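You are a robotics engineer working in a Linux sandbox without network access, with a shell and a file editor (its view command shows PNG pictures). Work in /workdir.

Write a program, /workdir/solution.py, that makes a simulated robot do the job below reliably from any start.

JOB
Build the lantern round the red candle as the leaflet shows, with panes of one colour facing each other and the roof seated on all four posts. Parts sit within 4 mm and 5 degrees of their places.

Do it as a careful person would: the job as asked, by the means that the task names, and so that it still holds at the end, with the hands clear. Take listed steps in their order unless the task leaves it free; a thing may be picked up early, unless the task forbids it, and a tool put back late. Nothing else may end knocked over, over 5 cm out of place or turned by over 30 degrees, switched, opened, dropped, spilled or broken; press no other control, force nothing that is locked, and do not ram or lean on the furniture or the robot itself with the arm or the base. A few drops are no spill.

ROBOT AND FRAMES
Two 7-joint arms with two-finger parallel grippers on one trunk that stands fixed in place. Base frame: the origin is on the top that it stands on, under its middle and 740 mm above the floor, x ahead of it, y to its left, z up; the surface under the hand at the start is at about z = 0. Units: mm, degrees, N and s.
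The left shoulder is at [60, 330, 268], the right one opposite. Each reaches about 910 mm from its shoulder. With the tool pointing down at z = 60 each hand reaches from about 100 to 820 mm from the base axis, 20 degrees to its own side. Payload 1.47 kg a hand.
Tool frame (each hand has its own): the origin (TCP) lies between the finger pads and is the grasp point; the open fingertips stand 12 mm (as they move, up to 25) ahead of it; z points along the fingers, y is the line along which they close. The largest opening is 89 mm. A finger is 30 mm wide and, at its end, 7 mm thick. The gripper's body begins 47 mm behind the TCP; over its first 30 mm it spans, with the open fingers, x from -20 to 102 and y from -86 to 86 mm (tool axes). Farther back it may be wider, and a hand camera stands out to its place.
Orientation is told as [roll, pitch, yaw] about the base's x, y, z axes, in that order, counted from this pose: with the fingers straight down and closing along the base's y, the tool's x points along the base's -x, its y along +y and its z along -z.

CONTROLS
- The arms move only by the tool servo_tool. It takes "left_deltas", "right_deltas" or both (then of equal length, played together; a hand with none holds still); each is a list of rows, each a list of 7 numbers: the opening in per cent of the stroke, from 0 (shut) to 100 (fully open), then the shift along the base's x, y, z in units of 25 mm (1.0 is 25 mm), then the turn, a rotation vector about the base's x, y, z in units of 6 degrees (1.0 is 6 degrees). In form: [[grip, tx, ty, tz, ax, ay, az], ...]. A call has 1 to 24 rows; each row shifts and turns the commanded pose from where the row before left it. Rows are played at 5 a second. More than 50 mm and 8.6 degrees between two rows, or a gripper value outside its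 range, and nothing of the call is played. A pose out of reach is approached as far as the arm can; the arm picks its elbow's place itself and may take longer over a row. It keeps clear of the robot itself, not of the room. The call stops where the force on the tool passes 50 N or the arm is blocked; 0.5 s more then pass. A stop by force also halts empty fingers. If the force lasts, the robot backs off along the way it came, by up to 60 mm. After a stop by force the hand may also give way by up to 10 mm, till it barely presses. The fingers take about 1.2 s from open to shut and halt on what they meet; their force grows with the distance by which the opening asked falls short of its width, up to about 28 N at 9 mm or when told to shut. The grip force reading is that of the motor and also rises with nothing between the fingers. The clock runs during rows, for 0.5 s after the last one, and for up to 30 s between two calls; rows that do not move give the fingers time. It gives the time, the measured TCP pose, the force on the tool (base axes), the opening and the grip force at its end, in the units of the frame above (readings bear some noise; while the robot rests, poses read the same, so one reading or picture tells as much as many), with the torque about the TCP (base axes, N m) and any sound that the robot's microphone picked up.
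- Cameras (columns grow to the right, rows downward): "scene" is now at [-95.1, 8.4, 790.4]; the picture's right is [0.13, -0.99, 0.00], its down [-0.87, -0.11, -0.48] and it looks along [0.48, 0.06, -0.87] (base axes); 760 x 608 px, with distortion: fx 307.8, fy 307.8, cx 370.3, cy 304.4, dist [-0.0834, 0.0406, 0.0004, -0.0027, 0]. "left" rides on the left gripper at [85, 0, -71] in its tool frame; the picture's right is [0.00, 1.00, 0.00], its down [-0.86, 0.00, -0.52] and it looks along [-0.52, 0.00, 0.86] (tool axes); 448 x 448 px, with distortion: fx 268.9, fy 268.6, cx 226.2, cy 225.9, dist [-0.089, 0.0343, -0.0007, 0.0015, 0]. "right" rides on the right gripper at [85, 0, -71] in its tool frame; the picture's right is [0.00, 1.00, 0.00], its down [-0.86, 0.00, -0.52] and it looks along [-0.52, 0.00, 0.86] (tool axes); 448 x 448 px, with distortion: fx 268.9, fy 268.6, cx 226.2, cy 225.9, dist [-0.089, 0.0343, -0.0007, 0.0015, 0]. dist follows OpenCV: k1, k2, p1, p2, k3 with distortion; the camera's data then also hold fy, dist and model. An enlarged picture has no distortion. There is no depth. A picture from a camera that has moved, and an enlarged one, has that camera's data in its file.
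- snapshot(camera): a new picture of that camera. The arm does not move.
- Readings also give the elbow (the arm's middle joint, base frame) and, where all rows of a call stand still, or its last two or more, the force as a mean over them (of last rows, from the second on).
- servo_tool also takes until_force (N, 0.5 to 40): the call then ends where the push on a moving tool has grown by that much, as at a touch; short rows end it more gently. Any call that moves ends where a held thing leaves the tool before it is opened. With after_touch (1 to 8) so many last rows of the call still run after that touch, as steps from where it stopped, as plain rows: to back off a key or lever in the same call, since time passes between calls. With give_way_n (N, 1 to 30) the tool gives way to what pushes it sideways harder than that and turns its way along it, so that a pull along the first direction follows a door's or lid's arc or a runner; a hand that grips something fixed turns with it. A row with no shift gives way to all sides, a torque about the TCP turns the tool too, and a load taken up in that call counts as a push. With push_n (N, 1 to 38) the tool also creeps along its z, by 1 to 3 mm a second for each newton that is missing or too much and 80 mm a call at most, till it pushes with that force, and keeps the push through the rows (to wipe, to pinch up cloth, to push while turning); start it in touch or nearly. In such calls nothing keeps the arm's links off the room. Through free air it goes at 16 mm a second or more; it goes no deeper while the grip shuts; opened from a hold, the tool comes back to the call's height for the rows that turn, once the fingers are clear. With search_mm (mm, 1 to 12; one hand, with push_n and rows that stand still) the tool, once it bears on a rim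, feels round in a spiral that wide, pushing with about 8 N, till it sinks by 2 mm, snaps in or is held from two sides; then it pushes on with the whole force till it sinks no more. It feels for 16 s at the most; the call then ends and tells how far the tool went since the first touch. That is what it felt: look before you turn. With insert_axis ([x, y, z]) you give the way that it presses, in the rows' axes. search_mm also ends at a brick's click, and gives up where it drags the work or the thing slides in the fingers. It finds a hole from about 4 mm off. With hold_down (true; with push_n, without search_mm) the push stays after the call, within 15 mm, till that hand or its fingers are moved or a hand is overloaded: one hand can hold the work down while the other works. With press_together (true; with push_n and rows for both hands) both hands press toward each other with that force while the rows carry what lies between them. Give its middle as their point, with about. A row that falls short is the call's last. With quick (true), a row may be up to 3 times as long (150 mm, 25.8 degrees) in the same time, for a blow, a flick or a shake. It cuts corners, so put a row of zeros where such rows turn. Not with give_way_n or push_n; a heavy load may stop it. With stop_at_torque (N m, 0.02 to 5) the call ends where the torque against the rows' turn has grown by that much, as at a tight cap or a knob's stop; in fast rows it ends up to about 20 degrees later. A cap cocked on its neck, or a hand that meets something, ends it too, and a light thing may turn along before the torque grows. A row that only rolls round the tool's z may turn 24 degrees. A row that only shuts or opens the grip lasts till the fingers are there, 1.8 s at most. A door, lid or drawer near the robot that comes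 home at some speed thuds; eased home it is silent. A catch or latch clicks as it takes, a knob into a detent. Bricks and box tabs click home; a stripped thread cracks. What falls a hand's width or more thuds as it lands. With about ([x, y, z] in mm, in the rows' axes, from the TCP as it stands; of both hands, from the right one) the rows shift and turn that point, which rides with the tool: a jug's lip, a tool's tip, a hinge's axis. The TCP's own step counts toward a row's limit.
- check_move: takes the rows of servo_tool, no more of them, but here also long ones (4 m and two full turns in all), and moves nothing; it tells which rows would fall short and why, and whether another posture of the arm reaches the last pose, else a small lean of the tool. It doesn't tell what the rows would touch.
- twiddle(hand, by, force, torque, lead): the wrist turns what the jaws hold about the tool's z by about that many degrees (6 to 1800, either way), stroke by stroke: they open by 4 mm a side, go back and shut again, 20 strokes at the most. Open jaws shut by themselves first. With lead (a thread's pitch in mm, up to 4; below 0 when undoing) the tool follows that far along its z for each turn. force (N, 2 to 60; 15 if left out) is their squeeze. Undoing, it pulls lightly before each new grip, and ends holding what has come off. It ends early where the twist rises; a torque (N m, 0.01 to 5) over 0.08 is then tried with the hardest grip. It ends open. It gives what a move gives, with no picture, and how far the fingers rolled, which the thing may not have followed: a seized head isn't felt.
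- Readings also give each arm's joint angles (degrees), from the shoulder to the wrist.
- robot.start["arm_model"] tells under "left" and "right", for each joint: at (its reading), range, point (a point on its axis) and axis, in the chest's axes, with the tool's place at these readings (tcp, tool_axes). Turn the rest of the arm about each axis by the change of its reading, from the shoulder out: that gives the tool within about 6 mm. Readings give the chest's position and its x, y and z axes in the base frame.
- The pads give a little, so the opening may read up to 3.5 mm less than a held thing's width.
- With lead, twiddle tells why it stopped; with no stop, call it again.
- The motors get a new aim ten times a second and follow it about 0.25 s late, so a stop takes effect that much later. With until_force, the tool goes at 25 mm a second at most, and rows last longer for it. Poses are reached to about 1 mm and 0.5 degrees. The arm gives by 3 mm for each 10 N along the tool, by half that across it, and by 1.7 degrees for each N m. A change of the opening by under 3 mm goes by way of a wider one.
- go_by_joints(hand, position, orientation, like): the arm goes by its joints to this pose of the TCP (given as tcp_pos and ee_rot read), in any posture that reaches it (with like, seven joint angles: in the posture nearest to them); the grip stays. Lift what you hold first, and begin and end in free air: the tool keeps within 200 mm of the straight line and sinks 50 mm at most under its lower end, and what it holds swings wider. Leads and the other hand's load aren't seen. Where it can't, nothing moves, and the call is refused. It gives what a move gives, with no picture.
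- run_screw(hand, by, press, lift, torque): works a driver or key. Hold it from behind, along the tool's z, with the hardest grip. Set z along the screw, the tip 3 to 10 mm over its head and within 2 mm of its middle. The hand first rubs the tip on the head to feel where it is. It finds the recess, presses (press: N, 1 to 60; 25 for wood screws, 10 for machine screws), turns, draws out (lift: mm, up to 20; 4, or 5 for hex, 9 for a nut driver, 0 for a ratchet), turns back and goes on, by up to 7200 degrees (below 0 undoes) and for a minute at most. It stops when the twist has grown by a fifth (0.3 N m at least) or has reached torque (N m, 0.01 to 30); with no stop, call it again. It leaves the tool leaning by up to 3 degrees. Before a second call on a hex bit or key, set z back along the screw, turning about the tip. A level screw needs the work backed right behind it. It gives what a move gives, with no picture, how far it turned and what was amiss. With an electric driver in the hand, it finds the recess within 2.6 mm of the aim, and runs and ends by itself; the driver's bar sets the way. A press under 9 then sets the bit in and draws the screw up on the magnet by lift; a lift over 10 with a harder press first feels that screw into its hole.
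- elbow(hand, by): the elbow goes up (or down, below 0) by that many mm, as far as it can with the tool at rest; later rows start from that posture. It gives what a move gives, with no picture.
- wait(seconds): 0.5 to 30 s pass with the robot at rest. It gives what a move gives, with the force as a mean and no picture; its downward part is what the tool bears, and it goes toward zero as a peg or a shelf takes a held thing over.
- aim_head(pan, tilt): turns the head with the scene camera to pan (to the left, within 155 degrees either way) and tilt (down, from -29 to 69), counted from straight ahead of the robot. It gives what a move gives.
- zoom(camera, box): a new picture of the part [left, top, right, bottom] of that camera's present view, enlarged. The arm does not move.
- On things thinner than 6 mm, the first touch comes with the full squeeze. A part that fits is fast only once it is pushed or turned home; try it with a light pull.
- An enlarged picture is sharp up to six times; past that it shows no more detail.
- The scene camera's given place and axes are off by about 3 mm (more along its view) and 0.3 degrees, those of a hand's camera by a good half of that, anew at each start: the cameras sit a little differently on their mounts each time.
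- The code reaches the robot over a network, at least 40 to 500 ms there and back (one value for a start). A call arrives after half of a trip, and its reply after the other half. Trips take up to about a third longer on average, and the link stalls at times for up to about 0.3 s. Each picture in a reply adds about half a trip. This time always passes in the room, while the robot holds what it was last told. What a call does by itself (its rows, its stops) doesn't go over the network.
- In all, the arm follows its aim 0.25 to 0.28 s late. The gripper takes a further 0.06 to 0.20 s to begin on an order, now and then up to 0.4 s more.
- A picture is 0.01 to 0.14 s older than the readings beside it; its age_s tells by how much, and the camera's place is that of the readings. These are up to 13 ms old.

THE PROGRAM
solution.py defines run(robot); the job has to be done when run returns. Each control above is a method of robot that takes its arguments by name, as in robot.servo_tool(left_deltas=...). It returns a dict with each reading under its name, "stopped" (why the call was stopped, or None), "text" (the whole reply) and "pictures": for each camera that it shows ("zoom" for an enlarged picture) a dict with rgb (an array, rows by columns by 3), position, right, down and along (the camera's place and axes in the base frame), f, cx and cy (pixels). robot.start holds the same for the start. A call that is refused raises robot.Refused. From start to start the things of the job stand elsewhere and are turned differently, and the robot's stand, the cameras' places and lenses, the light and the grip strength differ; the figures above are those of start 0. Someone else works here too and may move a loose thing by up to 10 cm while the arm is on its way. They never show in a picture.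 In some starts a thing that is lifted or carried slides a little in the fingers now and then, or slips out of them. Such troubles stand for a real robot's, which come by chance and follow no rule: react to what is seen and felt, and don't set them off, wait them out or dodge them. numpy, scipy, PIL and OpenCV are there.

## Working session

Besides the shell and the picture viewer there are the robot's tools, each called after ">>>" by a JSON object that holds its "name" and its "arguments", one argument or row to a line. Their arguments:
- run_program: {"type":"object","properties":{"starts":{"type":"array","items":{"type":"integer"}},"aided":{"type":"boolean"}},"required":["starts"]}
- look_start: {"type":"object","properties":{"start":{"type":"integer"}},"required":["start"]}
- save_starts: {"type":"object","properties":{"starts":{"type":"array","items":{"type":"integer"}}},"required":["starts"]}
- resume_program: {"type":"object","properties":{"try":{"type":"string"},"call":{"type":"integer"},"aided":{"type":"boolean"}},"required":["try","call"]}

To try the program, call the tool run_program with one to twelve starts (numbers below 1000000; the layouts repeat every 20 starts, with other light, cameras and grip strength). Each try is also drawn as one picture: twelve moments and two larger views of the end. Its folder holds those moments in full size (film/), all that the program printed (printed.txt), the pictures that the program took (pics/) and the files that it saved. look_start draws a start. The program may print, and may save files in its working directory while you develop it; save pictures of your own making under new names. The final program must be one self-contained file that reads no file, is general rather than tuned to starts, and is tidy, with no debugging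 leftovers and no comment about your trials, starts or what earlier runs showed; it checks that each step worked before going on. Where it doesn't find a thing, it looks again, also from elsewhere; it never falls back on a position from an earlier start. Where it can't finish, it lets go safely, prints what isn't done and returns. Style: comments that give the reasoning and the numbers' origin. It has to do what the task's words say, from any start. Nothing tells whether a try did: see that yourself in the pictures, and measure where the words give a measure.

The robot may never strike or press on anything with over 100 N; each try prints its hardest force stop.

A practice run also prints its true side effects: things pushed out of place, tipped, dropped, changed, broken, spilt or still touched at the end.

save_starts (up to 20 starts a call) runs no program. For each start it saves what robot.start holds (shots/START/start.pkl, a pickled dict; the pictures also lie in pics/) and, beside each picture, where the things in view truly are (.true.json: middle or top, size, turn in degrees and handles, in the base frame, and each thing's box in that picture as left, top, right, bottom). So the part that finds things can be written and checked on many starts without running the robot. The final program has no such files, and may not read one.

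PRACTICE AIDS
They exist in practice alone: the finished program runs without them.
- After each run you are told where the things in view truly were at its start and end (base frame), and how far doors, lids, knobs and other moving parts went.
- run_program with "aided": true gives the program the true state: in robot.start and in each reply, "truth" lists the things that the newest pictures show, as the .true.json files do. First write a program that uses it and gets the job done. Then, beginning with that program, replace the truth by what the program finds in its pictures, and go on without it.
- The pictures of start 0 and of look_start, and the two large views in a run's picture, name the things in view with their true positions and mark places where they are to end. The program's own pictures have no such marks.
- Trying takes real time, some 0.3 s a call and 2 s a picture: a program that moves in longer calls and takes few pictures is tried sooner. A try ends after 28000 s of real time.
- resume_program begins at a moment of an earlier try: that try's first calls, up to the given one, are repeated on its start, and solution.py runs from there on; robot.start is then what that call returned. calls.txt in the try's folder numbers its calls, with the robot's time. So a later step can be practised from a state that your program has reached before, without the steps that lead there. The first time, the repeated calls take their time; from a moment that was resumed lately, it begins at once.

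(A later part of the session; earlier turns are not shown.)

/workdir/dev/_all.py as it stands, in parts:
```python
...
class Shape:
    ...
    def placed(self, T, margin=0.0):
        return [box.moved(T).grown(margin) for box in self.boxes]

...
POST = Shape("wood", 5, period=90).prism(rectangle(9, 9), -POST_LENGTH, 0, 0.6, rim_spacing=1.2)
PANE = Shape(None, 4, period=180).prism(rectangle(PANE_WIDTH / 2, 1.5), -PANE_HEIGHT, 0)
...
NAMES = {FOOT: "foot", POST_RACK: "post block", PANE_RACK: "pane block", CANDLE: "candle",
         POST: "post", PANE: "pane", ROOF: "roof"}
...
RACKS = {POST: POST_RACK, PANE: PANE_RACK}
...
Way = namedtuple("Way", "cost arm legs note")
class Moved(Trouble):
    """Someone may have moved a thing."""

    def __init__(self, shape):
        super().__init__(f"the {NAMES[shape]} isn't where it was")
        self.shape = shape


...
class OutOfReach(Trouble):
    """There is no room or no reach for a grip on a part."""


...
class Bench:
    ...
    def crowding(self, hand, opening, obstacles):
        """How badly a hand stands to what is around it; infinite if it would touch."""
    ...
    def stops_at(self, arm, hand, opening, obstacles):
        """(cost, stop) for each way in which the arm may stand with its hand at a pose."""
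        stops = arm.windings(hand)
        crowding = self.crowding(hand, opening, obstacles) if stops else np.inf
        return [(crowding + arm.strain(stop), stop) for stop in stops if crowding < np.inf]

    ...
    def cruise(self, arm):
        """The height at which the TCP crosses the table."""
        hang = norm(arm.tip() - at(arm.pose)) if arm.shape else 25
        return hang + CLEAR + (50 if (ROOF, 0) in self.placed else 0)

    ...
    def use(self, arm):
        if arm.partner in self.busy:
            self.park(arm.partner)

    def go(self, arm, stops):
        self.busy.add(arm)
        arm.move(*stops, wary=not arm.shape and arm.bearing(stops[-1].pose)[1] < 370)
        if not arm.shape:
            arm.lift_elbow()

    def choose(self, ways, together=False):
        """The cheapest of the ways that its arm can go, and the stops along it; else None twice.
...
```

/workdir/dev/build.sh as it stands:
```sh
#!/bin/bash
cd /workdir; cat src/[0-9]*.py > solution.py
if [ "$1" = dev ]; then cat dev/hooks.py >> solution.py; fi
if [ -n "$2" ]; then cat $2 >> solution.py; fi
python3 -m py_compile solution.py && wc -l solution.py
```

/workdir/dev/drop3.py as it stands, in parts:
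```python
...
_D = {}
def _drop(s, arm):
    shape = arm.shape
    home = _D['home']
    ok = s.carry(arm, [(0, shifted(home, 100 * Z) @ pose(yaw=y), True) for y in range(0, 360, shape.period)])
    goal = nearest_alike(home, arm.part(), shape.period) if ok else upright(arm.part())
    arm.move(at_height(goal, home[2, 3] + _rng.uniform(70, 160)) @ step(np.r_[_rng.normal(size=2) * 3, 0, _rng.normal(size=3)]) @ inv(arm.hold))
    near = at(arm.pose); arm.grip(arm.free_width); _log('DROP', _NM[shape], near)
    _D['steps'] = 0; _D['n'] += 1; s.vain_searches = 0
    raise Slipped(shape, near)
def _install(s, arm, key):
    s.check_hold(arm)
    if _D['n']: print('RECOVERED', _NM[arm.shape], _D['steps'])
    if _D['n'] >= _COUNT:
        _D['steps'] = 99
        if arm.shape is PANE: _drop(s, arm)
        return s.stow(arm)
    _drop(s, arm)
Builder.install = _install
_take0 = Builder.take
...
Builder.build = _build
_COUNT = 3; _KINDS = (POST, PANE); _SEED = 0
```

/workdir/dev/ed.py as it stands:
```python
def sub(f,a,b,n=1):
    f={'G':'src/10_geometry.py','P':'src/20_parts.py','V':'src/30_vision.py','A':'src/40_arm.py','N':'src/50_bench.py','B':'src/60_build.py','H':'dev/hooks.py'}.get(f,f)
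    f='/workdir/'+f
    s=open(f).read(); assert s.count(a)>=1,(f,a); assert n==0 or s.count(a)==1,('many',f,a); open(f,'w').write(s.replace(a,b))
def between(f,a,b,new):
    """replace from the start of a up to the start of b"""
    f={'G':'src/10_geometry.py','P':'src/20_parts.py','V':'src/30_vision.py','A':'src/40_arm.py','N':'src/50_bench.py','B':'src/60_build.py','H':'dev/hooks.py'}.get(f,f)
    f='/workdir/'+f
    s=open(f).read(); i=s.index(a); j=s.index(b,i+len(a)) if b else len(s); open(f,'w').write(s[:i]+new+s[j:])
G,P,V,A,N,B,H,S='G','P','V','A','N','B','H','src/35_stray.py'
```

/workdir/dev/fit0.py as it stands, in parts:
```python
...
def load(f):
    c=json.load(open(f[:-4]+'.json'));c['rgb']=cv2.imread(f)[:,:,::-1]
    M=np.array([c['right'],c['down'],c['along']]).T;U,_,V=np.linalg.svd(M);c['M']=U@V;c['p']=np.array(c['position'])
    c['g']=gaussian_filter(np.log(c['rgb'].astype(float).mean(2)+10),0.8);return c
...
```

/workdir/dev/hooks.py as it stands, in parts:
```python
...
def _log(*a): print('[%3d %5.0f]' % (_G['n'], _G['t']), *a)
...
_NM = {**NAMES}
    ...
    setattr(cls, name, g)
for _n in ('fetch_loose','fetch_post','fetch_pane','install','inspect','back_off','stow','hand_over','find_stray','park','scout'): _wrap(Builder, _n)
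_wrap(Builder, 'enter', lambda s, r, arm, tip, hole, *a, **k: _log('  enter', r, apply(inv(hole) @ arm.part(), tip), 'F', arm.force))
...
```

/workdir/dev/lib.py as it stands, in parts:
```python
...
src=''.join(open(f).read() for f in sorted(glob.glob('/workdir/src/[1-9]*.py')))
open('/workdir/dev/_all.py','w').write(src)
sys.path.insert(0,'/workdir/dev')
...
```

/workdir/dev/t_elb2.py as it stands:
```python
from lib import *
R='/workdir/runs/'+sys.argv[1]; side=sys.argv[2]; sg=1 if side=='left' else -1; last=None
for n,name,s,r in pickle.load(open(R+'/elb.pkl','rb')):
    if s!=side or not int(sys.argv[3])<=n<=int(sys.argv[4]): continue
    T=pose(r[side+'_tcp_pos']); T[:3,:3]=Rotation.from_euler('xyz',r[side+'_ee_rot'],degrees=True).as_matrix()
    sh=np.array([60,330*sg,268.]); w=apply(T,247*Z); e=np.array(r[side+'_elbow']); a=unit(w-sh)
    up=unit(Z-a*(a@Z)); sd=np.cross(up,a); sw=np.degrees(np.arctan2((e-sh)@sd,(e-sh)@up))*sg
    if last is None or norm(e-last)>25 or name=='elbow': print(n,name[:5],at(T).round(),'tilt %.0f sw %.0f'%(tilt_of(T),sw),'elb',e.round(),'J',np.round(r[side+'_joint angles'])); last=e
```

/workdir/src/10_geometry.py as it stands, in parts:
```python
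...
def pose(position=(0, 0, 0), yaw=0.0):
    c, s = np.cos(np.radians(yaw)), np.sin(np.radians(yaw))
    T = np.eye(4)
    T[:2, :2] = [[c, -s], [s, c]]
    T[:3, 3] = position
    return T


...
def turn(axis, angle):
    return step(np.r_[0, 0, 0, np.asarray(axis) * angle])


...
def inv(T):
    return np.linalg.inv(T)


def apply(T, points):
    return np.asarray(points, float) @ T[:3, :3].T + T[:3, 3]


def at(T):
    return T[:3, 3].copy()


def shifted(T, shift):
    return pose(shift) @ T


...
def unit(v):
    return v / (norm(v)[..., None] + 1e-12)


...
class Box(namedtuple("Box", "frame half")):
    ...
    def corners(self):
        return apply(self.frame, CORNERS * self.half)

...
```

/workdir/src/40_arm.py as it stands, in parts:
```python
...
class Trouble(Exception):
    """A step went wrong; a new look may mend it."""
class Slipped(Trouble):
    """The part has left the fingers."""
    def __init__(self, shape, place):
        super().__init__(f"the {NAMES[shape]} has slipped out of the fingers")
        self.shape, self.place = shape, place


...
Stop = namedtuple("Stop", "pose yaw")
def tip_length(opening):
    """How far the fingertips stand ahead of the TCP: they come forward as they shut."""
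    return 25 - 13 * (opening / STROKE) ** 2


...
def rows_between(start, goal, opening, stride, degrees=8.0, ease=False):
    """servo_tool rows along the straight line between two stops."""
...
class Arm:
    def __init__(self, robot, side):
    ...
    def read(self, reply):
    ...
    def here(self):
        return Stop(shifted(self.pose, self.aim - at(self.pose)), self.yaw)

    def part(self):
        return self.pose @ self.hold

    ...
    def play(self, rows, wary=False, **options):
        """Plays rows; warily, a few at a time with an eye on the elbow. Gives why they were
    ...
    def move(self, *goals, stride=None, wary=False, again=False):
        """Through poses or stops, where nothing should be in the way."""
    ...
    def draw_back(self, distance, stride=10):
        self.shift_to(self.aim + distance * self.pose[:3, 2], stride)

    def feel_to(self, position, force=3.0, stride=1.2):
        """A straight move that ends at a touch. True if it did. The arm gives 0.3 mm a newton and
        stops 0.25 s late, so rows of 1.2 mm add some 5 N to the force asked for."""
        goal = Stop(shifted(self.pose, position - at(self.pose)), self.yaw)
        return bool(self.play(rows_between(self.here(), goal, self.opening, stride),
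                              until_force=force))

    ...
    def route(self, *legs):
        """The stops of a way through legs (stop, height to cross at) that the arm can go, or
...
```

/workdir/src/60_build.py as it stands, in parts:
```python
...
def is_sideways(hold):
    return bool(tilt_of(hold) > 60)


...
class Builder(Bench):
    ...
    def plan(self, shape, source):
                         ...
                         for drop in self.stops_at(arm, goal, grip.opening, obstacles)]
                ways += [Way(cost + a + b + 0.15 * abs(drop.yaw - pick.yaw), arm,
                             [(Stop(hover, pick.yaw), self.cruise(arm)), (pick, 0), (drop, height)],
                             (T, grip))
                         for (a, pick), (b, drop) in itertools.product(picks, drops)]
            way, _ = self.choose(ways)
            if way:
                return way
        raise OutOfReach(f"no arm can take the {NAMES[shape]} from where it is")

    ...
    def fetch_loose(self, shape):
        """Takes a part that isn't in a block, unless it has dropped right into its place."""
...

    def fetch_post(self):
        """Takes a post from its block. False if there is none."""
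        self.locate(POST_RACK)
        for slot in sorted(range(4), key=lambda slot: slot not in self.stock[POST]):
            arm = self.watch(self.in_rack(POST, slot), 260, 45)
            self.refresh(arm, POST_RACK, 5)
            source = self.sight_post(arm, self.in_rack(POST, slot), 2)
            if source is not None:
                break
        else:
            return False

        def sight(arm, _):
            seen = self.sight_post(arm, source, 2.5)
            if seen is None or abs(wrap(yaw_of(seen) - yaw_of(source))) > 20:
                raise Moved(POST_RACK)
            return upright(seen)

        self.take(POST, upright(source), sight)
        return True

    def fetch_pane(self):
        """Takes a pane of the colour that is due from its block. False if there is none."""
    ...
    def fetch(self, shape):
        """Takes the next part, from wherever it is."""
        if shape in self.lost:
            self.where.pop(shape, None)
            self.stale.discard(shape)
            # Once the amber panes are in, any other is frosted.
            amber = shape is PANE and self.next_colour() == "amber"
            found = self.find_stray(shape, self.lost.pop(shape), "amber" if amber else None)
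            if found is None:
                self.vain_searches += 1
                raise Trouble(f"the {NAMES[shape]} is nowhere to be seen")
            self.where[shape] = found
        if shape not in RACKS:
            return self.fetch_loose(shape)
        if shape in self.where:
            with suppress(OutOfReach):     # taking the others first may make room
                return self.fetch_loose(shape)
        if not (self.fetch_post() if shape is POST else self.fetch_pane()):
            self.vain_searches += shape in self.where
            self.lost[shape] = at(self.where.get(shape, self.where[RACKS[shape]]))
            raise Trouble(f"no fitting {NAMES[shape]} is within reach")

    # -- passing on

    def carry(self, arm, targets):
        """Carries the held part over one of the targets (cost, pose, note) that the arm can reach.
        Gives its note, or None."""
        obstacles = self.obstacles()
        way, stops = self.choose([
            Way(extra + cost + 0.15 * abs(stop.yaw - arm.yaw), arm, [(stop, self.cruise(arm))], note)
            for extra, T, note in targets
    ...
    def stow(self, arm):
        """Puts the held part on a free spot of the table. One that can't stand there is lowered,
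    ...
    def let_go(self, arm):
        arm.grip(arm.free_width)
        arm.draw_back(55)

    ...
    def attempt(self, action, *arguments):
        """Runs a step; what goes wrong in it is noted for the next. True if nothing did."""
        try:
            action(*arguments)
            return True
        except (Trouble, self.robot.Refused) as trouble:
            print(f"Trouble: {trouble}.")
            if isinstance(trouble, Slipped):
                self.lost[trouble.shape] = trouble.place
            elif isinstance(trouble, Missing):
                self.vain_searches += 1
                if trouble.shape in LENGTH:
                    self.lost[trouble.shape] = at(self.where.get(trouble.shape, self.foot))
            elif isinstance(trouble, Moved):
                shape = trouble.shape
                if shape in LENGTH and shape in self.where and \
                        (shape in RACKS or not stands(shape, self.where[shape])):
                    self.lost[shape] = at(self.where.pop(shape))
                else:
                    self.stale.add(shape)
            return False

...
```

>>> {"name": "run_program", "arguments": {
  "starts": [1,8]
}}

```text
start 1: the program ran to its end; ended at 649 s after 486 calls; force stops 0; side effects: none; picture: runs/025_start1/film.png
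truly, at the start (base frame, mm): lantern foot middle [238.0, -70.0, 12.0], turned -34.0 degrees; pillar candle middle [258.0, 91.0, 40.0], turned 104.0 degrees; grooved post middle [416.0, 308.0, 83.0], turned 95.0 degrees; grooved post middle [421.0, 254.0, 83.0], turned -175.0 degrees; grooved post middle [426.0, 199.0, 83.0], turned 5.0 degrees; grooved post middle [431.0, 144.0, 83.0], turned -175.0 degrees; amber pane middle [430.0, -264.0, 68.0], turned 5.0 degrees; frosted pane middle [434.0, -308.0, 68.0], turned 5.0 degrees; amber pane middle [442.0, -396.0, 68.0], turned 5.0 degrees; frosted pane middle [438.0, -348.0, 68.0], turned 5.0 degrees; lantern roof middle [213.0, -287.0, 33.0], turned 56.0 degrees; pane block middle [436.0, -328.0, 15.0], turned -85.0 degrees; post block middle [424.0, 226.0, 15.0], turned -85.0 degrees; leaflet middle [623.0, -19.0, 133.0], turned -93.0 degrees; wooden lid middle [638.0, 370.0, 79.0], turned -96.0 degrees
truly, at the end (base frame, mm): lantern foot middle [238.0, -70.0, 12.0], turned -34.0 degrees; pillar candle middle [258.0, 91.0, 40.0], turned 104.0 degrees; grooved post middle [416.0, 308.0, 83.0], turned 95.0 degrees; grooved post middle [421.0, 254.0, 83.0], turned -175.0 degrees; grooved post middle [426.0, 199.0, 83.0], turned 5.0 degrees; grooved post middle [431.0, 144.0, 83.0], turned -175.0 degrees; amber pane middle [154.0, -169.0, 14.0], turned 135.0 degrees; frosted pane middle [434.0, -308.0, 68.0], turned 5.0 degrees; amber pane middle [305.0, 29.0, 14.0], turned -34.0 degrees; frosted pane middle [439.0, -351.0, 68.0], turned 5.0 degrees; lantern roof middle [213.0, -287.0, 33.0], turned 55.0 degrees; pane block middle [436.0, -328.0, 15.0], turned -85.0 degrees; wooden lid middle [638.0,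 370.0, 79.0], turned -96.0 degrees; post block middle [424.0, 226.0, 15.0], turned -85.0 degrees
RECOVERED pane 3
[389   510] SOUND heard: thud, thud
Trouble: no fitting pane is within reach.
Trouble: no fitting pane is within reach.
FAILED pane 4
Not in place: candle, post, post, post, post, pane, pane, pane, pane, roof.
[486   649] END

start 8: the program ran to its end; ended at 999 s after 576 calls; force stops 0; side effects: ln pane2 was dropped, not set down; picture: runs/025_start8/film.png
truly, at the start (base frame, mm): lantern foot middle [427.0, 41.0, 12.0], turned -96.0 degrees; pillar candle middle [375.0, -97.0, 40.0], turned -123.0 degrees; grooved post middle [472.0, 377.0, 83.0], turned 77.0 degrees; grooved post middle [460.0, 323.0, 83.0], turned 167.0 degrees; grooved post middle [447.0, 270.0, 83.0], turned -13.0 degrees; grooved post middle [435.0, 216.0, 83.0], turned 167.0 degrees; amber pane middle [436.0, -217.0, 68.0], turned 1.0 degrees; frosted pane middle [437.0, -261.0, 68.0], turned 1.0 degrees; amber pane middle [438.0, -349.0, 68.0], turned 1.0 degrees; frosted pane middle [438.0, -301.0, 68.0], turned 1.0 degrees; lantern roof middle [172.0, -175.0, 33.0], turned -133.0 degrees; post block middle [453.0, 297.0, 15.0], turned -103.0 degrees; pane block middle [437.0, -281.0, 15.0], turned -89.0 degrees; leaflet middle [637.0, 0.0, 133.0], turned -90.0 degrees; wooden lid middle [638.0, 420.0, 79.0], turned -96.0 degrees; candle middle [638.0, 420.0, 40.0], turned -96.0 degrees
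truly, at the end (base frame, mm): lantern foot middle [427.0, 41.0, 12.0], turned -96.0 degrees; pillar candle middle [375.0, -97.0, 40.0], turned -123.0 degrees; grooved post middle [472.0, 377.0, 83.0], turned 77.0 degrees; grooved post middle [460.0, 323.0, 83.0], turned 167.0 degrees; grooved post middle [447.0, 270.0, 83.0], turned -13.0 degrees; grooved post middle [435.0, 216.0, 83.0], turned 167.0 degrees; amber pane middle [436.0, -217.0, 68.0], turned 1.0 degrees; frosted pane middle [436.0, -260.0, 68.0], turned 1.0 degrees; amber pane middle [444.0, -347.0, 78.0], turned 1.0 degrees; frosted pane middle [437.0, -301.0, 68.0], turned 1.0 degrees; lantern roof middle [172.0, -175.0, 33.0], turned -133.0 degrees; pane block middle [437.0, -281.0, 15.0], turned -89.0 degrees; post block middle [453.0, 297.0, 15.0], turned -103.0 degrees; wooden lid middle [638.0, 420.0, 79.0], turned -96.0 degrees
RECOVERED pane 2
[431   737] SOUND heard: thud
RECOVERED pane 2
[499   866] SOUND heard: thud
RECOVERED pane 2
Not in place: candle, post, post, post, post, pane, pane, pane, pane, roof.
[576   999] END
```

```bash
cd /workdir && cat > dev/brief.sh <<'EOF'
#!/bin/bash
# brief.sh RUN [extra grep]
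for d in /workdir/runs/$1_start*; do echo "== ${d##*start}"; grep "DROP\|^Trouble\|scouted\|>> hand_over\|>> stow\|RECOV\|FAILED\|SLIP\|STOP${2:+\\|$2}" $d/log.txt | grep -v "slipped out" | sed 's/np.float64//; s/array//g' | cut -c1-110 | awk '/scouted/{if(p&&$0~/scouted 0\.[6-9]/&&p~/scouted 0\.[6-9]/){p=$0;next} if(p)print p; p=$0; next} {if(p)print p; p=""; print} END{if(p)print p}'; done
EOF
chmod +x dev/brief.sh; dev/brief.sh 025 weigh
```

```text
== 1
[117   116]   weigh 0.89 pane
[127   134] DROP pane [ 443.7 -393.4  230.5]
[157   182]   scouted 0.75 (([ 450.47, -448.82,   20.42]), (72.35506603380145))
[169   204]   weigh 0.76 pane
[169   204] >> hand_over
RECOVERED pane 3
[196   245] DROP pane [263.6 -30.2 297.3]
[248   313]   scouted 0.92 (([303.75,  30.15,  14.67]), (77.39217964004969))
[271   346]   weigh 0.71 pane
RECOVERED pane 2
[281   363] DROP pane [ 443.2 -392.7  270.6]
[335   429]   scouted 0.84 (([ 338.38, -369.23,   19.47]), (73.77773641914759))
[360   468]   weigh 0.75 pane
[360   468] >> hand_over
RECOVERED pane 3
[389   510] DROP pane [ 210.1 -110.4  300.1]
[436   574]   scouted 0.87 (([ 152.52, -168.05,   14.9 ]), (100.1225162634823))
Trouble: no fitting pane is within reach.
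[473   632]   scouted 0.95 (([ 152.54, -167.79,   15.03]), (100.68947389138674))
Trouble: no fitting pane is within reach.
FAILED pane 4
== 8
[ 83   111]   weigh 0.71 pane
[ 93   130] DROP pane [ 443.6 -346.9  269. ]
[114   160]   scouted 0.29 (([ 420.67, -361.68,   72.89]), (16.220260076226406))
[138   200]   scouted 0.58 (([ 439.63, -316.55,   24.4 ]), (81.76089782717737))
[155   228]   scouted 0.80 (([ 363.08, -347.22,   67.78]), (57.68132924441806))
[167   258]   weigh 0.67 pane
RECOVERED pane 2
[177   278] DROP pane [ 418.9 -346.6  223.3]
[229   356]   scouted 0.85 (([ 405.17, -347.26,   72.38]), (62.81594071545688))
[243   390]   weigh 0.62 pane
RECOVERED pane 2
[251   409] DROP pane [475.8  43.3 297.5]
[277   453]   scouted 0.82 (([490.78,  30.89,  26.61]), (90.13776658531715))
[288   476] STOP stopped in row 9 (left hand): the held thing left the tool; the commanded pose is now the mea
[288   476]   SLIP at [528.8  31.2  61.1] w 2.8
[316   535]   scouted 0.85 (([490.75,  31.54,  26.34]), (90.00230830147648))
[328   565]   weigh 0.72 pane
[328   565] >> hand_over
RECOVERED pane 4
[363   619] DROP pane [ 436.8 -347.4  216.3]
[410   691]   scouted 0.81 (([ 437.9 , -344.56,   68.3 ]), (1.453252588326539))
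[421   719]   weigh 0.71 pane
RECOVERED pane 2
[431   737] DROP pane [ 443.  -346.8  280.7]
[477   812]   scouted 0.79 (([ 405.15, -347.  ,   79.64]), (45.09464327444655))
[489   846]   weigh 0.81 pane
RECOVERED pane 2
[499   866] DROP pane [ 451.4 -346.3  258. ]
[551   947]   scouted 0.85 (([ 430.43, -345.65,   77.47]), (16.337449121942875))
[562   974]   weigh 0.58 pane
RECOVERED pane 2
[572   993] DROP pane [ 442.1 -346.7  234.2]
```

```bash
cd /workdir && cat > /tmp/e3.py <<'EOF'
import sys; sys.path.insert(0,'/workdir/dev')
from ed import *
between(B, '''        if shape not in RACKS:
            return self.fetch_loose(shape)''', '    # -- passing on', '''        if shape in self.where or shape not in RACKS:
            with suppress(OutOfReach):
                return self.fetch_loose(shape)
        # Where a stray part can't be taken, taking the others first may make room.
        if shape in RACKS and (self.fetch_post() if shape is POST else self.fetch_pane()):
            return None
        if shape in self.where:
            return self.drag(shape)
        self.lost[shape] = at(self.where[RACKS[shape]])
        raise Trouble(f"no fitting {NAMES[shape]} is to be made out in its block")

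''')
sub(B, '''    def fetch_post(self):''', '''    def drag(self, shape):
        """Draws a part that lies too close to other things toward bare table, under the shut
        fingertips: they hold on it better than it does on the table."""
        source = self.where[shape]
        body, obstacles = shape.placed(source)[0], self.obstacles(but=source)
        nearest = KDTree(obstacles[:, :2])

        def room(shift):
            dots = np.vstack([body.dots() + shift * share for share in (0.3, 0.6, 1)])
            return np.minimum(nearest.query(dots[:, :2])[0], self.far - dots[:, 0]).clip(None, 45).mean()

        shift = max((apply(pose(yaw=yaw), 70 * X) for yaw in range(0, 360, 15)), key=room)
        tips = at(body.frame) + Z * (body.half.min() + 3) + 3 * unit(shift)
        hands = [pose(tips, yaw) @ turn(Y, lean) @ pose(tip_length(0) * Z)
                 for yaw in range(0, 360, 15) for lean in (0, -20, 20) if is_sideways(source)]
        way, stops = self.choose([
            Way(cost, arm, [(Stop(shifted(hand, 20 * Z), stop.yaw), self.cruise(arm)),
                            (Stop(shifted(hand, shift), stop.yaw), 0)], None)
            for arm in self.arms for hand in hands
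            if self.crowding(shifted(hand, shift), 0, obstacles) < np.inf
            for cost, stop in self.stops_at(arm, hand, 0, obstacles)])
        self.lost[shape] = at(body.frame)
        if way is None:
            raise OutOfReach(shape)
        arm = way.arm
        arm.opening = 0
        self.go(arm, arm.route(way.legs[0]) or stops[:1])
        if not arm.feel_to(at(arm.pose) - 32 * Z, force=2, stride=1.7):
            raise Moved(shape)
        end = Stop(shifted(arm.here().pose, shift), arm.yaw)
        arm.play(rows_between(arm.here(), end, 0, 3), push_n=4)
        arm.draw_back(55)

    def fetch_post(self):''')
sub(B, '''raise OutOfReach(f"no arm can take the {NAMES[shape]} from where it is")''', '''raise OutOfReach(shape)''')
sub(N, '''    """There is no room or no reach for a grip on a part."""
''', '''    def __init__(self, shape):
        super().__init__(f"no arm can take the {NAMES[shape]} from where it is")
''')
sub(B, '''            elif isinstance(trouble, Missing):''', '''            elif isinstance(trouble, OutOfReach):
                self.vain_searches += 1
            elif isinstance(trouble, Missing):''')
sub(H, "'park','scout')", "'park','scout','drag')")
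EOF
python3 /tmp/e3.py
cat > dev/drop5.py <<'EOF'

# drag drill: a part is laid tight against something, and must be got back
exec(open('/workdir/dev/drop3.py').read()) if False else None
EOF
python3 - <<'EOF'
s=open('/workdir/dev/drop3.py').read()
a=s.index('def _drop'); b=s.index('def _install')
s=s[:a]+'''def _drop(s, arm):
    shape = arm.shape
    rack = s.where[RACKS[shape]]
    if shape is POST:   # along the side of the block
        goals = [rack @ pose([75 * e, -sd * (35 + 9 + _rng.uniform(2, 8)), 0]) @ turn(Y, e * 45) @ pose(yaw=y) for e in (-1, 1) for sd in (-1, 1) for y in (0, 90, 180, 270)]
        goals = [shifted(T, -(apply(T, -150 * Z) - at(T)) * [1, 1, 0] - rack[:3, 0] * 150 * np.sign(inv(rack)[0] @ T[:, 3])) for T in goals]
    else:               # one long edge on the foot
        goals = [s.foot @ pose(yaw=a) @ pose([66 + 25, 0, 0]) @ turn(X, 45 * e) @ pose(yaw=y) for a in range(0, 360, 90) for e in (-1, 1) for y in (0, 180)]
        goals = [shifted(T, Z * 24) for T in goals]
    goals = [shifted(T, Z * ((3 if shape is POST else 28) - shape.corners(T)[:, 2].min())) for T in goals]
    s.use(arm)
    goal = s.carry(arm, [(0, T, T) for T in goals])
    if goal is None: print('NOGOAL'); _D['steps'] = 99; return s.stow(arm)
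    arm.move(shifted(goal, 15 * Z) @ inv(arm.hold)); arm.move(goal @ inv(arm.hold), stride=5)
    near = at(arm.pose); s.let_go(arm); _log('DROP', _NM[shape], near)
    _D['steps'] = 0; _D['n'] += 1; s.vain_searches = 0
    raise Slipped(shape, near)
'''+s[b:]
s=s.replace("        if arm.shape is PANE: _drop(s, arm)\n","").replace("_COUNT = 3","_COUNT = 2")
s+='''
_fp, _fq = Builder.fetch_post, Builder.fetch_pane
Builder.fetch_post = lambda s: _fp(s) if not _D['n'] else False
Builder.fetch_pane = lambda s: _fq(s) if not _D['n'] else False
'''
open('/workdir/dev/drop5.py','w').write(s)
EOF
dev/build.sh dev dev/drop5.py
```

```text
2381 solution.py
```

```bash
cd /workdir && python3 - <<'EOF'
s=open('/workdir/dev/drop5.py').read()
a=s.index('    if shape is POST:   # along'); b=s.index('    else:               # one')
s=s[:a]+'''    if shape is POST:   # along the side of the foot
        goals = [s.foot @ pose(yaw=a) @ pose([66 + 9 + _rng.uniform(2, 5), 70 * e, 0]) @ turn(X, 50 * e) @ pose(150 * Z, y) for a in range(0, 360, 90) for e in (-1, 1) for y in (0, 90, 180, 270)]
'''+s[b:]
s=s.replace("goals = [s.foot @ pose(yaw=a) @ pose([66 + 25, 0, 0]) @ turn(X, 45 * e) @ pose(yaw=y)","goals = [s.foot @ pose(yaw=a) @ pose([66 + 30, 55 * e, 0]) @ turn(X, 50 * e) @ pose(120 * Z, y)")
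open('/workdir/dev/drop5.py','w').write(s)
EOF
dev/build.sh dev dev/drop5.py
```

```text
2380 solution.py
```

>>> {"name": "run_program", "arguments": {
  "starts": [5,8]
}}

```text
start 5: the program ran to its end; ended at 1397 s after 810 calls; force stops 0; side effects: none; picture: runs/026_start5/film.png
truly, at the start (base frame, mm): lantern foot middle [348.0, 14.0, 12.0], turned 6.0 degrees; pillar candle middle [257.0, 243.0, 40.0], turned -4.0 degrees; grooved post middle [344.0, 288.0, 83.0], turned 127.0 degrees; grooved post middle [377.0, 244.0, 83.0], turned -143.0 degrees; grooved post middle [410.0, 200.0, 83.0], turned 37.0 degrees; grooved post middle [444.0, 157.0, 83.0], turned -143.0 degrees; amber pane middle [454.0, -205.0, 68.0], turned 0.0 degrees; frosted pane middle [454.0, -249.0, 68.0], turned 0.0 degrees; amber pane middle [453.0, -337.0, 68.0], turned 0.0 degrees; frosted pane middle [453.0, -289.0, 68.0], turned 0.0 degrees; lantern roof middle [163.0, -101.0, 33.0], turned 40.0 degrees; post block middle [394.0, 222.0, 15.0], turned -53.0 degrees; pane block middle [454.0, -269.0, 15.0], turned -90.0 degrees; leaflet middle [626.0, -14.0, 133.0], turned -90.0 degrees
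truly, at the end (base frame, mm): lantern foot middle [348.0, 14.0, 12.0], turned 6.0 degrees; pillar candle middle [257.0, 243.0, 40.0], turned -4.0 degrees; grooved post middle [344.0, 288.0, 83.0], turned 127.0 degrees; grooved post middle [377.0, 244.0, 83.0], turned -143.0 degrees; grooved post middle [410.0, 200.0, 83.0], turned 37.0 degrees; grooved post middle [180.0, 89.0, 75.0], turned 180.0 degrees; amber pane middle [454.0, -205.0, 68.0], turned 0.0 degrees; frosted pane middle [454.0, -249.0, 68.0], turned 0.0 degrees; amber pane middle [268.0, -292.0, 2.0], turned -1.0 degrees; frosted pane middle [453.0, -289.0, 68.0], turned 0.0 degrees; lantern roof middle [163.0, -101.0, 33.0], turned 40.0 degrees; pane block middle [454.0, -269.0, 15.0], turned -90.0 degrees; wooden lid middle [638.0, 420.0, 79.0], turned -96.0 degrees; post block middle [394.0, 222.0, 15.0], turned -53.0 degrees
[230   320] SOUND heard: thud
Trouble: the post isn't where it was.
RECOVERED post 5
FAILED pane 1
[801  1384] SOUND heard: thud
Not in place: candle, post, post, post, post, pane, pane, pane, pane, roof.
[810  1397] END

start 8: the program ran to its end; ended at 844 s after 482 calls; force stops 7, the hardest at 50 N; side effects: none; picture: runs/026_start8/film.png
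truly, at the start (base frame, mm): lantern foot middle [427.0, 41.0, 12.0], turned -96.0 degrees; pillar candle middle [375.0, -97.0, 40.0], turned -123.0 degrees; grooved post middle [472.0, 377.0, 83.0], turned 77.0 degrees; grooved post middle [460.0, 323.0, 83.0], turned 167.0 degrees; grooved post middle [447.0, 270.0, 83.0], turned -13.0 degrees; grooved post middle [435.0, 216.0, 83.0], turned 167.0 degrees; amber pane middle [436.0, -217.0, 68.0], turned 1.0 degrees; frosted pane middle [437.0, -261.0, 68.0], turned 1.0 degrees; amber pane middle [438.0, -349.0, 68.0], turned 1.0 degrees; frosted pane middle [438.0, -301.0, 68.0], turned 1.0 degrees; lantern roof middle [172.0, -175.0, 33.0], turned -133.0 degrees; post block middle [453.0, 297.0, 15.0], turned -103.0 degrees; pane block middle [437.0, -281.0, 15.0], turned -89.0 degrees; leaflet middle [637.0, 0.0, 133.0], turned -90.0 degrees; wooden lid middle [638.0, 420.0, 79.0], turned -96.0 degrees; candle middle [638.0, 420.0, 40.0], turned -96.0 degrees
truly, at the end (base frame, mm): lantern foot middle [427.0, 41.0, 12.0], turned -96.0 degrees; pillar candle middle [375.0, -97.0, 40.0], turned -123.0 degrees; grooved post middle [472.0, 377.0, 83.0], turned 77.0 degrees; grooved post middle [460.0, 323.0, 83.0], turned 167.0 degrees; grooved post middle [447.0, 270.0, 83.0], turned -13.0 degrees; grooved post middle [271.0, -2.0, 75.0], turned 180.0 degrees; amber pane middle [436.0, -217.0, 68.0], turned 1.0 degrees; frosted pane middle [437.0, -261.0, 68.0], turned 1.0 degrees; amber pane middle [512.0, 36.0, 18.0], turned -2.0 degrees; frosted pane middle [438.0, -301.0, 68.0], turned 1.0 degrees; lantern roof middle [172.0, -175.0, 33.0], turned -133.0 degrees; pane block middle [437.0, -281.0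, 15.0], turned -89.0 degrees; post block middle [453.0, 297.0, 15.0], turned -103.0 degrees; wooden lid middle [638.0, 420.0, 79.0], turned -96.0 degrees
Trouble: the left arm fell short (None).
Trouble: the left arm fell short (None).
Trouble: the left arm fell short (stopped in row 4 (left hand): the force on the tool passed its limit at 50 N (the readings are from after the stop);
Trouble: the left arm fell short (None).
FAILED pane 1
Not in place: candle, post, post, post, post, pane, pane, pane, pane, roof.
[482   844] END
```

```bash
cd /workdir && dev/brief.sh 026 ">> drag\|feel drag" | cut -c1-120 | head -70
```

```text
== 5
[ 91   102] DROP post [371.7  94.9  95.6]
[129   157]   scouted 0.93 (([345.77,  92.58,   8.9 ]), (89.89059266495629))
[129   157] >> drag
[184   248]   scouted 0.90 (([297.64, 138.24,   9.47]), (89.94824754585602))
[197   274] >> hand_over
RECOVERED post 4
[230   320] DROP post [432.3 -10.4  96.2]
[260   372]   scouted 0.81 (([429.4 ,  11.81,   9.47]), (89.9610414782761))
[260   372] >> drag
[302   459]   scouted 0.89 (([473.52, -31.88,   9.45]), (89.96811989667344))
[313   489] >> hand_over
Trouble: the post isn't where it was.
[323   502] >> hand_over
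RECOVERED post 5
[352   534] >> stow
[393   593] DROP pane [449.5 -18.8 113.5]
[421   638]   scouted 0.92 (([447.94,   7.98,  15.63]), (90.45035150662845))
[421   638] >> drag
[463   718]   scouted 0.84 (([450.85, -45.58,  15.28]), (89.91548324856112))
[463   718] >> drag
[497   787]   scouted 0.93 (([443.79, -90.39,  14.22]), (89.90160666984409))
[497   787] >> drag
[530   850]   scouted 0.85 (([442.83, -90.88,  13.38]), (90.00481901490416))
[530   850] >> drag
[562   913]   scouted 0.93 (([442.96, -91.36,  13.74]), (90.00899425540402))
[562   913] >> drag
[593   976]   scouted 0.85 (([441.4 , -92.1 ,  12.95]), (89.89694739324078))
[593   976] >> drag
[625  1041]   scouted 0.89 (([441.29, -92.99,  13.45]), (90.0232415301569))
[625  1041] >> drag
[657  1109]   scouted 0.91 (([440.55, -93.66,  14.04]), (90.0469868961221))
[657  1109] >> drag
[689  1174]   scouted 0.90 (([440.14, -94.23,  13.62]), (89.95422225071444))
[689  1174] >> drag
[721  1239]   scouted 0.89 (([440.08, -94.73,  13.4 ]), (90.01029398713673))
[721  1239] >> drag
[753  1305]   scouted 0.74 (([441.66, -93.8 ,   2.28]), (89.9578525314272))
[766  1334] >> hand_over
FAILED pane 1
[793  1367] >> stow
== 8
[ 86   123] DROP post [354.3  83.7  96.4]
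[116   178]   scouted 0.90 (([349.66,  47.28,   9.98]), (90.21634670912314))
[116   178] >> drag
[154   256]   scouted 0.97 (([331.4 ,  47.03,  10.53]), (90.18751163226044))
[167   286] >> hand_over
RECOVERED post 4
[201   342] DROP post [402.  122.3  95.7]
[242   418]   scouted 0.88 (([420.88, 120.4 ,  10.72]), (89.91441818386599))
[242   418] >> drag
[289   514]   scouted 0.85 (([372.3 , 168.48,  10.57]), (89.96568129145629))
[304   554] >> hand_over
RECOVERED post 4
[333   600] >> stow
[374   671] DROP pane [516.2 -12.6 112.2]
[406   734]   scouted 0.84 (([511.38,  35.96,  19.29]), (89.56503606733474))
[409   749] STOP stopped in row 17 (left hand): the force on the tool passed its limit at 50 N (the readings a
Trouble: the left arm fell short (stopped in row 17 (left hand): the force on the tool passed its limit at 50 
[414   755] STOP stopped in row 4 (left hand): the force on the tool passed its limit at 50 N (the readings ar
Trouble: the left arm fell short (stopped in row 4 (left hand): the force on the tool passed its limit at 50 N
[419   761] STOP stopped in row 4 (left hand): the force on the tool passed its limit at 50 N (the readings ar
Trouble: the left arm fell short (stopped in row 4 (left hand): the force on the tool passed its limit at 50 N
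Trouble: the left arm fell short (None).
[431   776] STOP stopped in row 4 (left hand): the force on the tool passed its limit at 50 N (the readings ar
Trouble: the left arm fell short (stopped in row 4 (left hand): the force on the tool passed its limit at 50 N
[436   782] STOP stopped in row 4 (left hand): the force on the tool passed its limit at 50 N (the readings ar
Trouble: the left arm fell short (stopped in row 4 (left hand): the force on the tool passed its limit at 50 N
Trouble: the left arm fell short (None).
[448   797] STOP stopped in row 4 (left hand): the force on the tool passed its limit at 50 N (the readings ar
```

View /workdir/runs/026_start8/film.png

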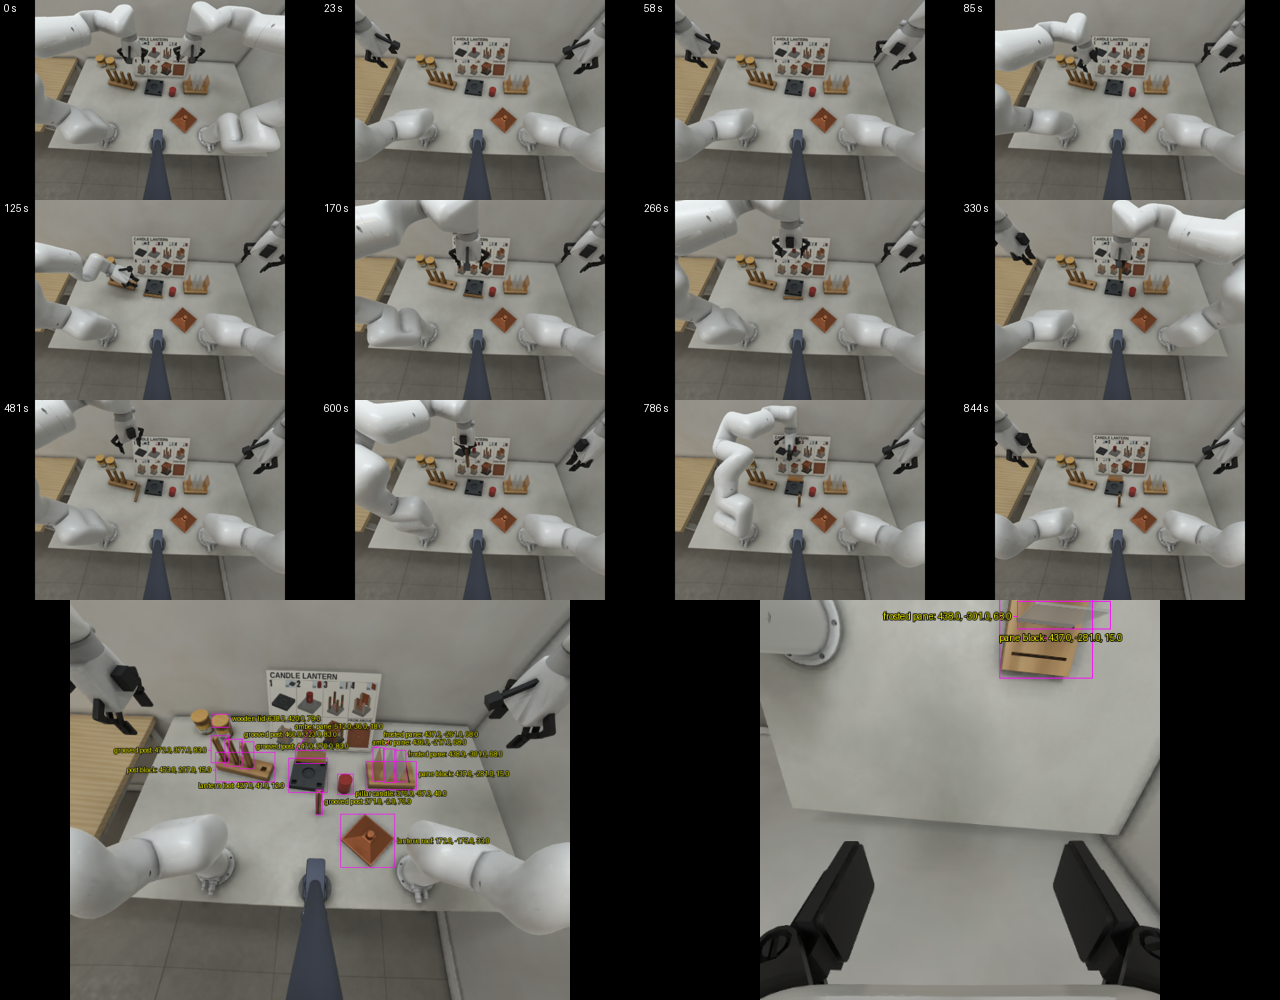

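```bash
cd /workdir && grep -v "@state\|ELBOW" runs/026_start8/log.txt | awk -F'[][ ]+' '$2>=406 && $2<=414' | cut -c1-700 | grep -v "pick_out\|<listcomp>\|chk" | head -12; ls runs/026_start8/film; python3 dev/t_elb2.py 026_start8 left 405 420
```

```text
[406   734]   scouted 0.84 (array([511.38,  35.96,  19.29]), np.float64(89.56503606733474))
[406   734] >> fetch_loose
[407   734]   plan left cost 573 [(array([544.,  74., 107.]), 268, 'tilt 20'), (array([515.,  76.,  27.]), 268, 'tilt 20'), (array([310.,  40., 380.]), 270, 'tilt 45')]
[409   749] STOP stopped in row 17 (left hand): the force on the tool passed its limit at 50 N (the readings are from after the stop); th
[409   749]   SHORT [543.6  70.7 124.2] [543.8   74.26 107.21] "t: 749.4\nleft_tcp_pos: [543.6, 70.7, 124.2]\nleft_ee_rot: [-18.5, 0.6, -92.2]\nleft_contact_force: [-0.2, -0.5, 0.5]\nleft_wrist_torque: [-0.01, -0.02, -0.04]\nleft_gripper_width: 88.7\nleft_finger_force: 0.1\nleft_joint angles: [19.3, 35.2, 8.2, 83.9, 2.4, 78.3, 113.7]\nleft_elbow: [257.3, 253.5, 479.4]\nright_tcp_pos: [330.0, -448.8, 389.1]\nright_ee_rot: [-0.2, 0.1, -84.2]\nright_contact_force: [-0.8, 0.8, 0.1]\nright_wrist_torque: [-0.01, 0.03, -0.02]\nright_gripper_width: 88.7\nright_finger_force: 0.0\nright_joint angles: [-15.6, -33.7, -5.4, 120.5, -2.9, 93.3, -116.0]\nright_elbow: [-55.2, -301.7, 541.8]\nleft joints allo
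[409   749] >> back_off
[411   753] >> fetch_loose
[412   753]   plan left cost 573 [(array([544.,  74., 107.]), 268, 'tilt 20'), (array([515.,  76.,  27.]), 268, 'tilt 20'), (array([310.,  40., 380.]), 270, 'tilt 45')]
[414   755] STOP stopped in row 4 (left hand): the force on the tool passed its limit at 50 N (the readings are from after the stop); the
[414   755]   SHORT [543.4  73.4 129. ] [543.8   74.26 107.21] "t: 755.4\nleft_tcp_pos: [543.4, 73.4, 129.0]\nleft_ee_rot: [-19.5, 0.5, -91.9]\nleft_contact_force: [0.3, 0.6, 0.0]\nleft_wrist_torque: [0.0, -0.02, -0.02]\nleft_gripper_width: 88.7\nleft_finger_force: 0.0\nleft_joint angles: [19.5, 35.4, 7.3, 82.6, 3.3, 80.2, 113.3]\nleft_elbow: [257.5, 251.9, 477.4]\nright_tcp_pos: [330.0, -448.8, 389.1]\nright_ee_rot: [-0.2, 0.1, -84.2]\nright_contact_force: [0.4, 0.1, 0.7]\nright_wrist_torque: [0.0, 0.01, 0.0]\nright_gripper_width: 88.7\nright_finger_force: 0.1\nright_joint angles: [-15.6, -33.7, -5.4, 120.5, -2.9, 93.3, -116.0]\nright_elbow: [-55.2, -301.7, 541.8]\nleft joints allow a turn 
[414   755] >> back_off
00_0s.png
01_23s.png
02_58s.png
03_85s.png
04_125s.png
05_170s.png
06_266s.png
07_330s.png
08_481s.png
09_600s.png
10_786s.png
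11_844s.png
405 servo [557.  38. 380.] tilt 0 sw 9 elb [216. 260. 510.] J [17. 26. 21. 59. -9. 97. 35.]
409 servo [544.  71. 124.] tilt 19 sw 5 elb [257. 254. 479.] J [ 19.  35.   8.  84.   2.  78. 114.]
```

```bash
cd /workdir && python3 - <<'EOF'
import json,glob,numpy as np
for s in range(20):
    f=glob.glob(f'shots/{s}/pics/*scene*.true.json')
    if not f: continue
    d=json.load(open(f[0])); T=d if isinstance(d,list) else d.get('things',d)
    if s==0: print([t for t in T if 'leaflet' in json.dumps(t)])
    g={t['name']:t for t in T}
    far=0
    for n,(a,b) in (('lantern foot',(66,66)),('post block',(110,35)),('pane block',(90,55))):
        if n in g:
            t=g[n]; y=np.radians([v for k,v in t.items() if 'turn' in k][0]); far=max(far,t['middle'][0]+abs(a*np.cos(y))+abs(b*np.sin(y)))
    L=g.get('leaflet')
    print(s, round(far), L and (L['middle'],[v for k,v in L.items() if 'turn' in k][0], round(L['middle'][0]-far)))
EOF
```

```text
[{'name': 'leaflet', 'centre': [621.0, 87.0, 133.0], 'size': [420.0, 193.0, 265.0], 'yaw': -92.0, 'tilt': 0, 'foot_top_z': [0.0, 265.0], 'box': [305, 143, 445, 261]}]Traceback (most recent call last):
  File "<stdin>", line 11, in <module>
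IndexError: list index out of range
```

```bash
cd /workdir && python3 - <<'EOF'
import json,glob,numpy as np
for s in range(20):
    g={}
    for f in glob.glob(f'shots/{s}/pics/*.true.json'):
        d=json.load(open(f)); T=d if isinstance(d,list) else d.get('things',d)
        g.update({t['name']:t for t in T})
    far=0; n_=0
    for n,(a,b) in (('lantern foot',(66,66)),('post block',(110,35)),('pane block',(90,55))):
        if n in g:
            t=g[n]; y=np.radians(t['yaw']); far=max(far,t['centre'][0]+abs(a*np.cos(y))+abs(b*np.sin(y))); n_+=1
    L=g.get('leaflet')
    print(s, n_, round(far), L and (L['centre'],L['yaw'],L['size'], 'foot-far', round(L['centre'][0]-96.5-far)), [(k,g[k]['centre'][:2]) for k in g if k in('wooden lid',)])
EOF
```

```text
0 3 496 ([621.0, 87.0, 133.0], -92.0, [420.0, 193.0, 265.0], 'foot-far', 28) [('wooden lid', [638.0, 470.0])]
1 3 499 ([623.0, -19.0, 133.0], -93.0, [420.0, 193.0, 265.0], 'foot-far', 28) [('wooden lid', [638.0, 370.0])]
2 3 520 ([637.0, 0.0, 133.0], -90.0, [420.0, 193.0, 265.0], 'foot-far', 21) [('wooden lid', [638.0, 420.0])]
3 3 508 ([632.0, 111.0, 133.0], -90.0, [420.0, 193.0, 265.0], 'foot-far', 28) [('wooden lid', [638.0, 520.0])]
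4 3 475 ([614.0, -184.0, 133.0], -92.0, [420.0, 193.0, 265.0], 'foot-far', 43) [('wooden lid', [663.0, 315.0])]
5 3 509 ([626.0, -14.0, 133.0], -90.0, [420.0, 193.0, 265.0], 'foot-far', 20) []
6 3 466 ([609.0, 55.0, 133.0], -91.0, [420.0, 193.0, 265.0], 'foot-far', 47) []
7 3 424 ([537.0, 50.0, 133.0], -90.0, [420.0, 193.0, 265.0], 'foot-far', 17) [('wooden lid', [538.0, 470.0])]
8 3 512 ([637.0, 0.0, 133.0], -90.0, [420.0, 193.0, 265.0], 'foot-far', 29) [('wooden lid', [638.0, 420.0])]
9 3 432 ([555.0, -19.0, 133.0], -93.0, [420.0, 193.0, 265.0], 'foot-far', 27) [('wooden lid', [588.0, 420.0])]
10 3 523 ([637.0, 100.0, 133.0], -90.0, [420.0, 193.0, 265.0], 'foot-far', 18) [('wooden lid', [638.0, 520.0])]
11 3 519 ([601.0, 82.0, 133.0], -91.0, [420.0, 193.0, 265.0], 'foot-far', -14) [('wooden lid', [638.0, 420.0])]
12 3 489 ([627.0, 48.0, 133.0], -88.0, [420.0, 193.0, 265.0], 'foot-far', 42) []
13 3 470 ([587.0, -50.0, 133.0], -90.0, [420.0, 193.0, 265.0], 'foot-far', 20) [('wooden lid', [588.0, 370.0])]
14 3 476 ([587.0, 0.0, 133.0], -90.0, [420.0, 193.0, 265.0], 'foot-far', 15) [('wooden lid', [588.0, 420.0])]
15 3 516 ([634.0, 83.0, 133.0], -90.0, [420.0, 193.0, 265.0], 'foot-far', 21) [('wooden lid', [638.0, 420.0])]
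16 3 506 ([558.0, 182.0, 133.0], -86.0, [420.0, 193.0, 265.0], 'foot-far', -44) [('wooden lid', [638.0, 520.0])]
17 3 473 ([587.0, -50.0, 133.0], -90.0, [420.0, 193.0, 265.0], 'foot-far', 18) [('wooden lid', [588.0, 370.0])]
18 3 475 ([587.0, 0.0, 133.0], -90.0, [420.0, 193.0, 265.0], 'foot-far', 15) [('wooden lid', [588.0, 420.0])]
19 3 307 ([431.0, 22.0, 133.0], -89.0, [420.0, 193.0, 265.0], 'foot-far', 27) [('wooden lid', [438.0, 420.0])]
```

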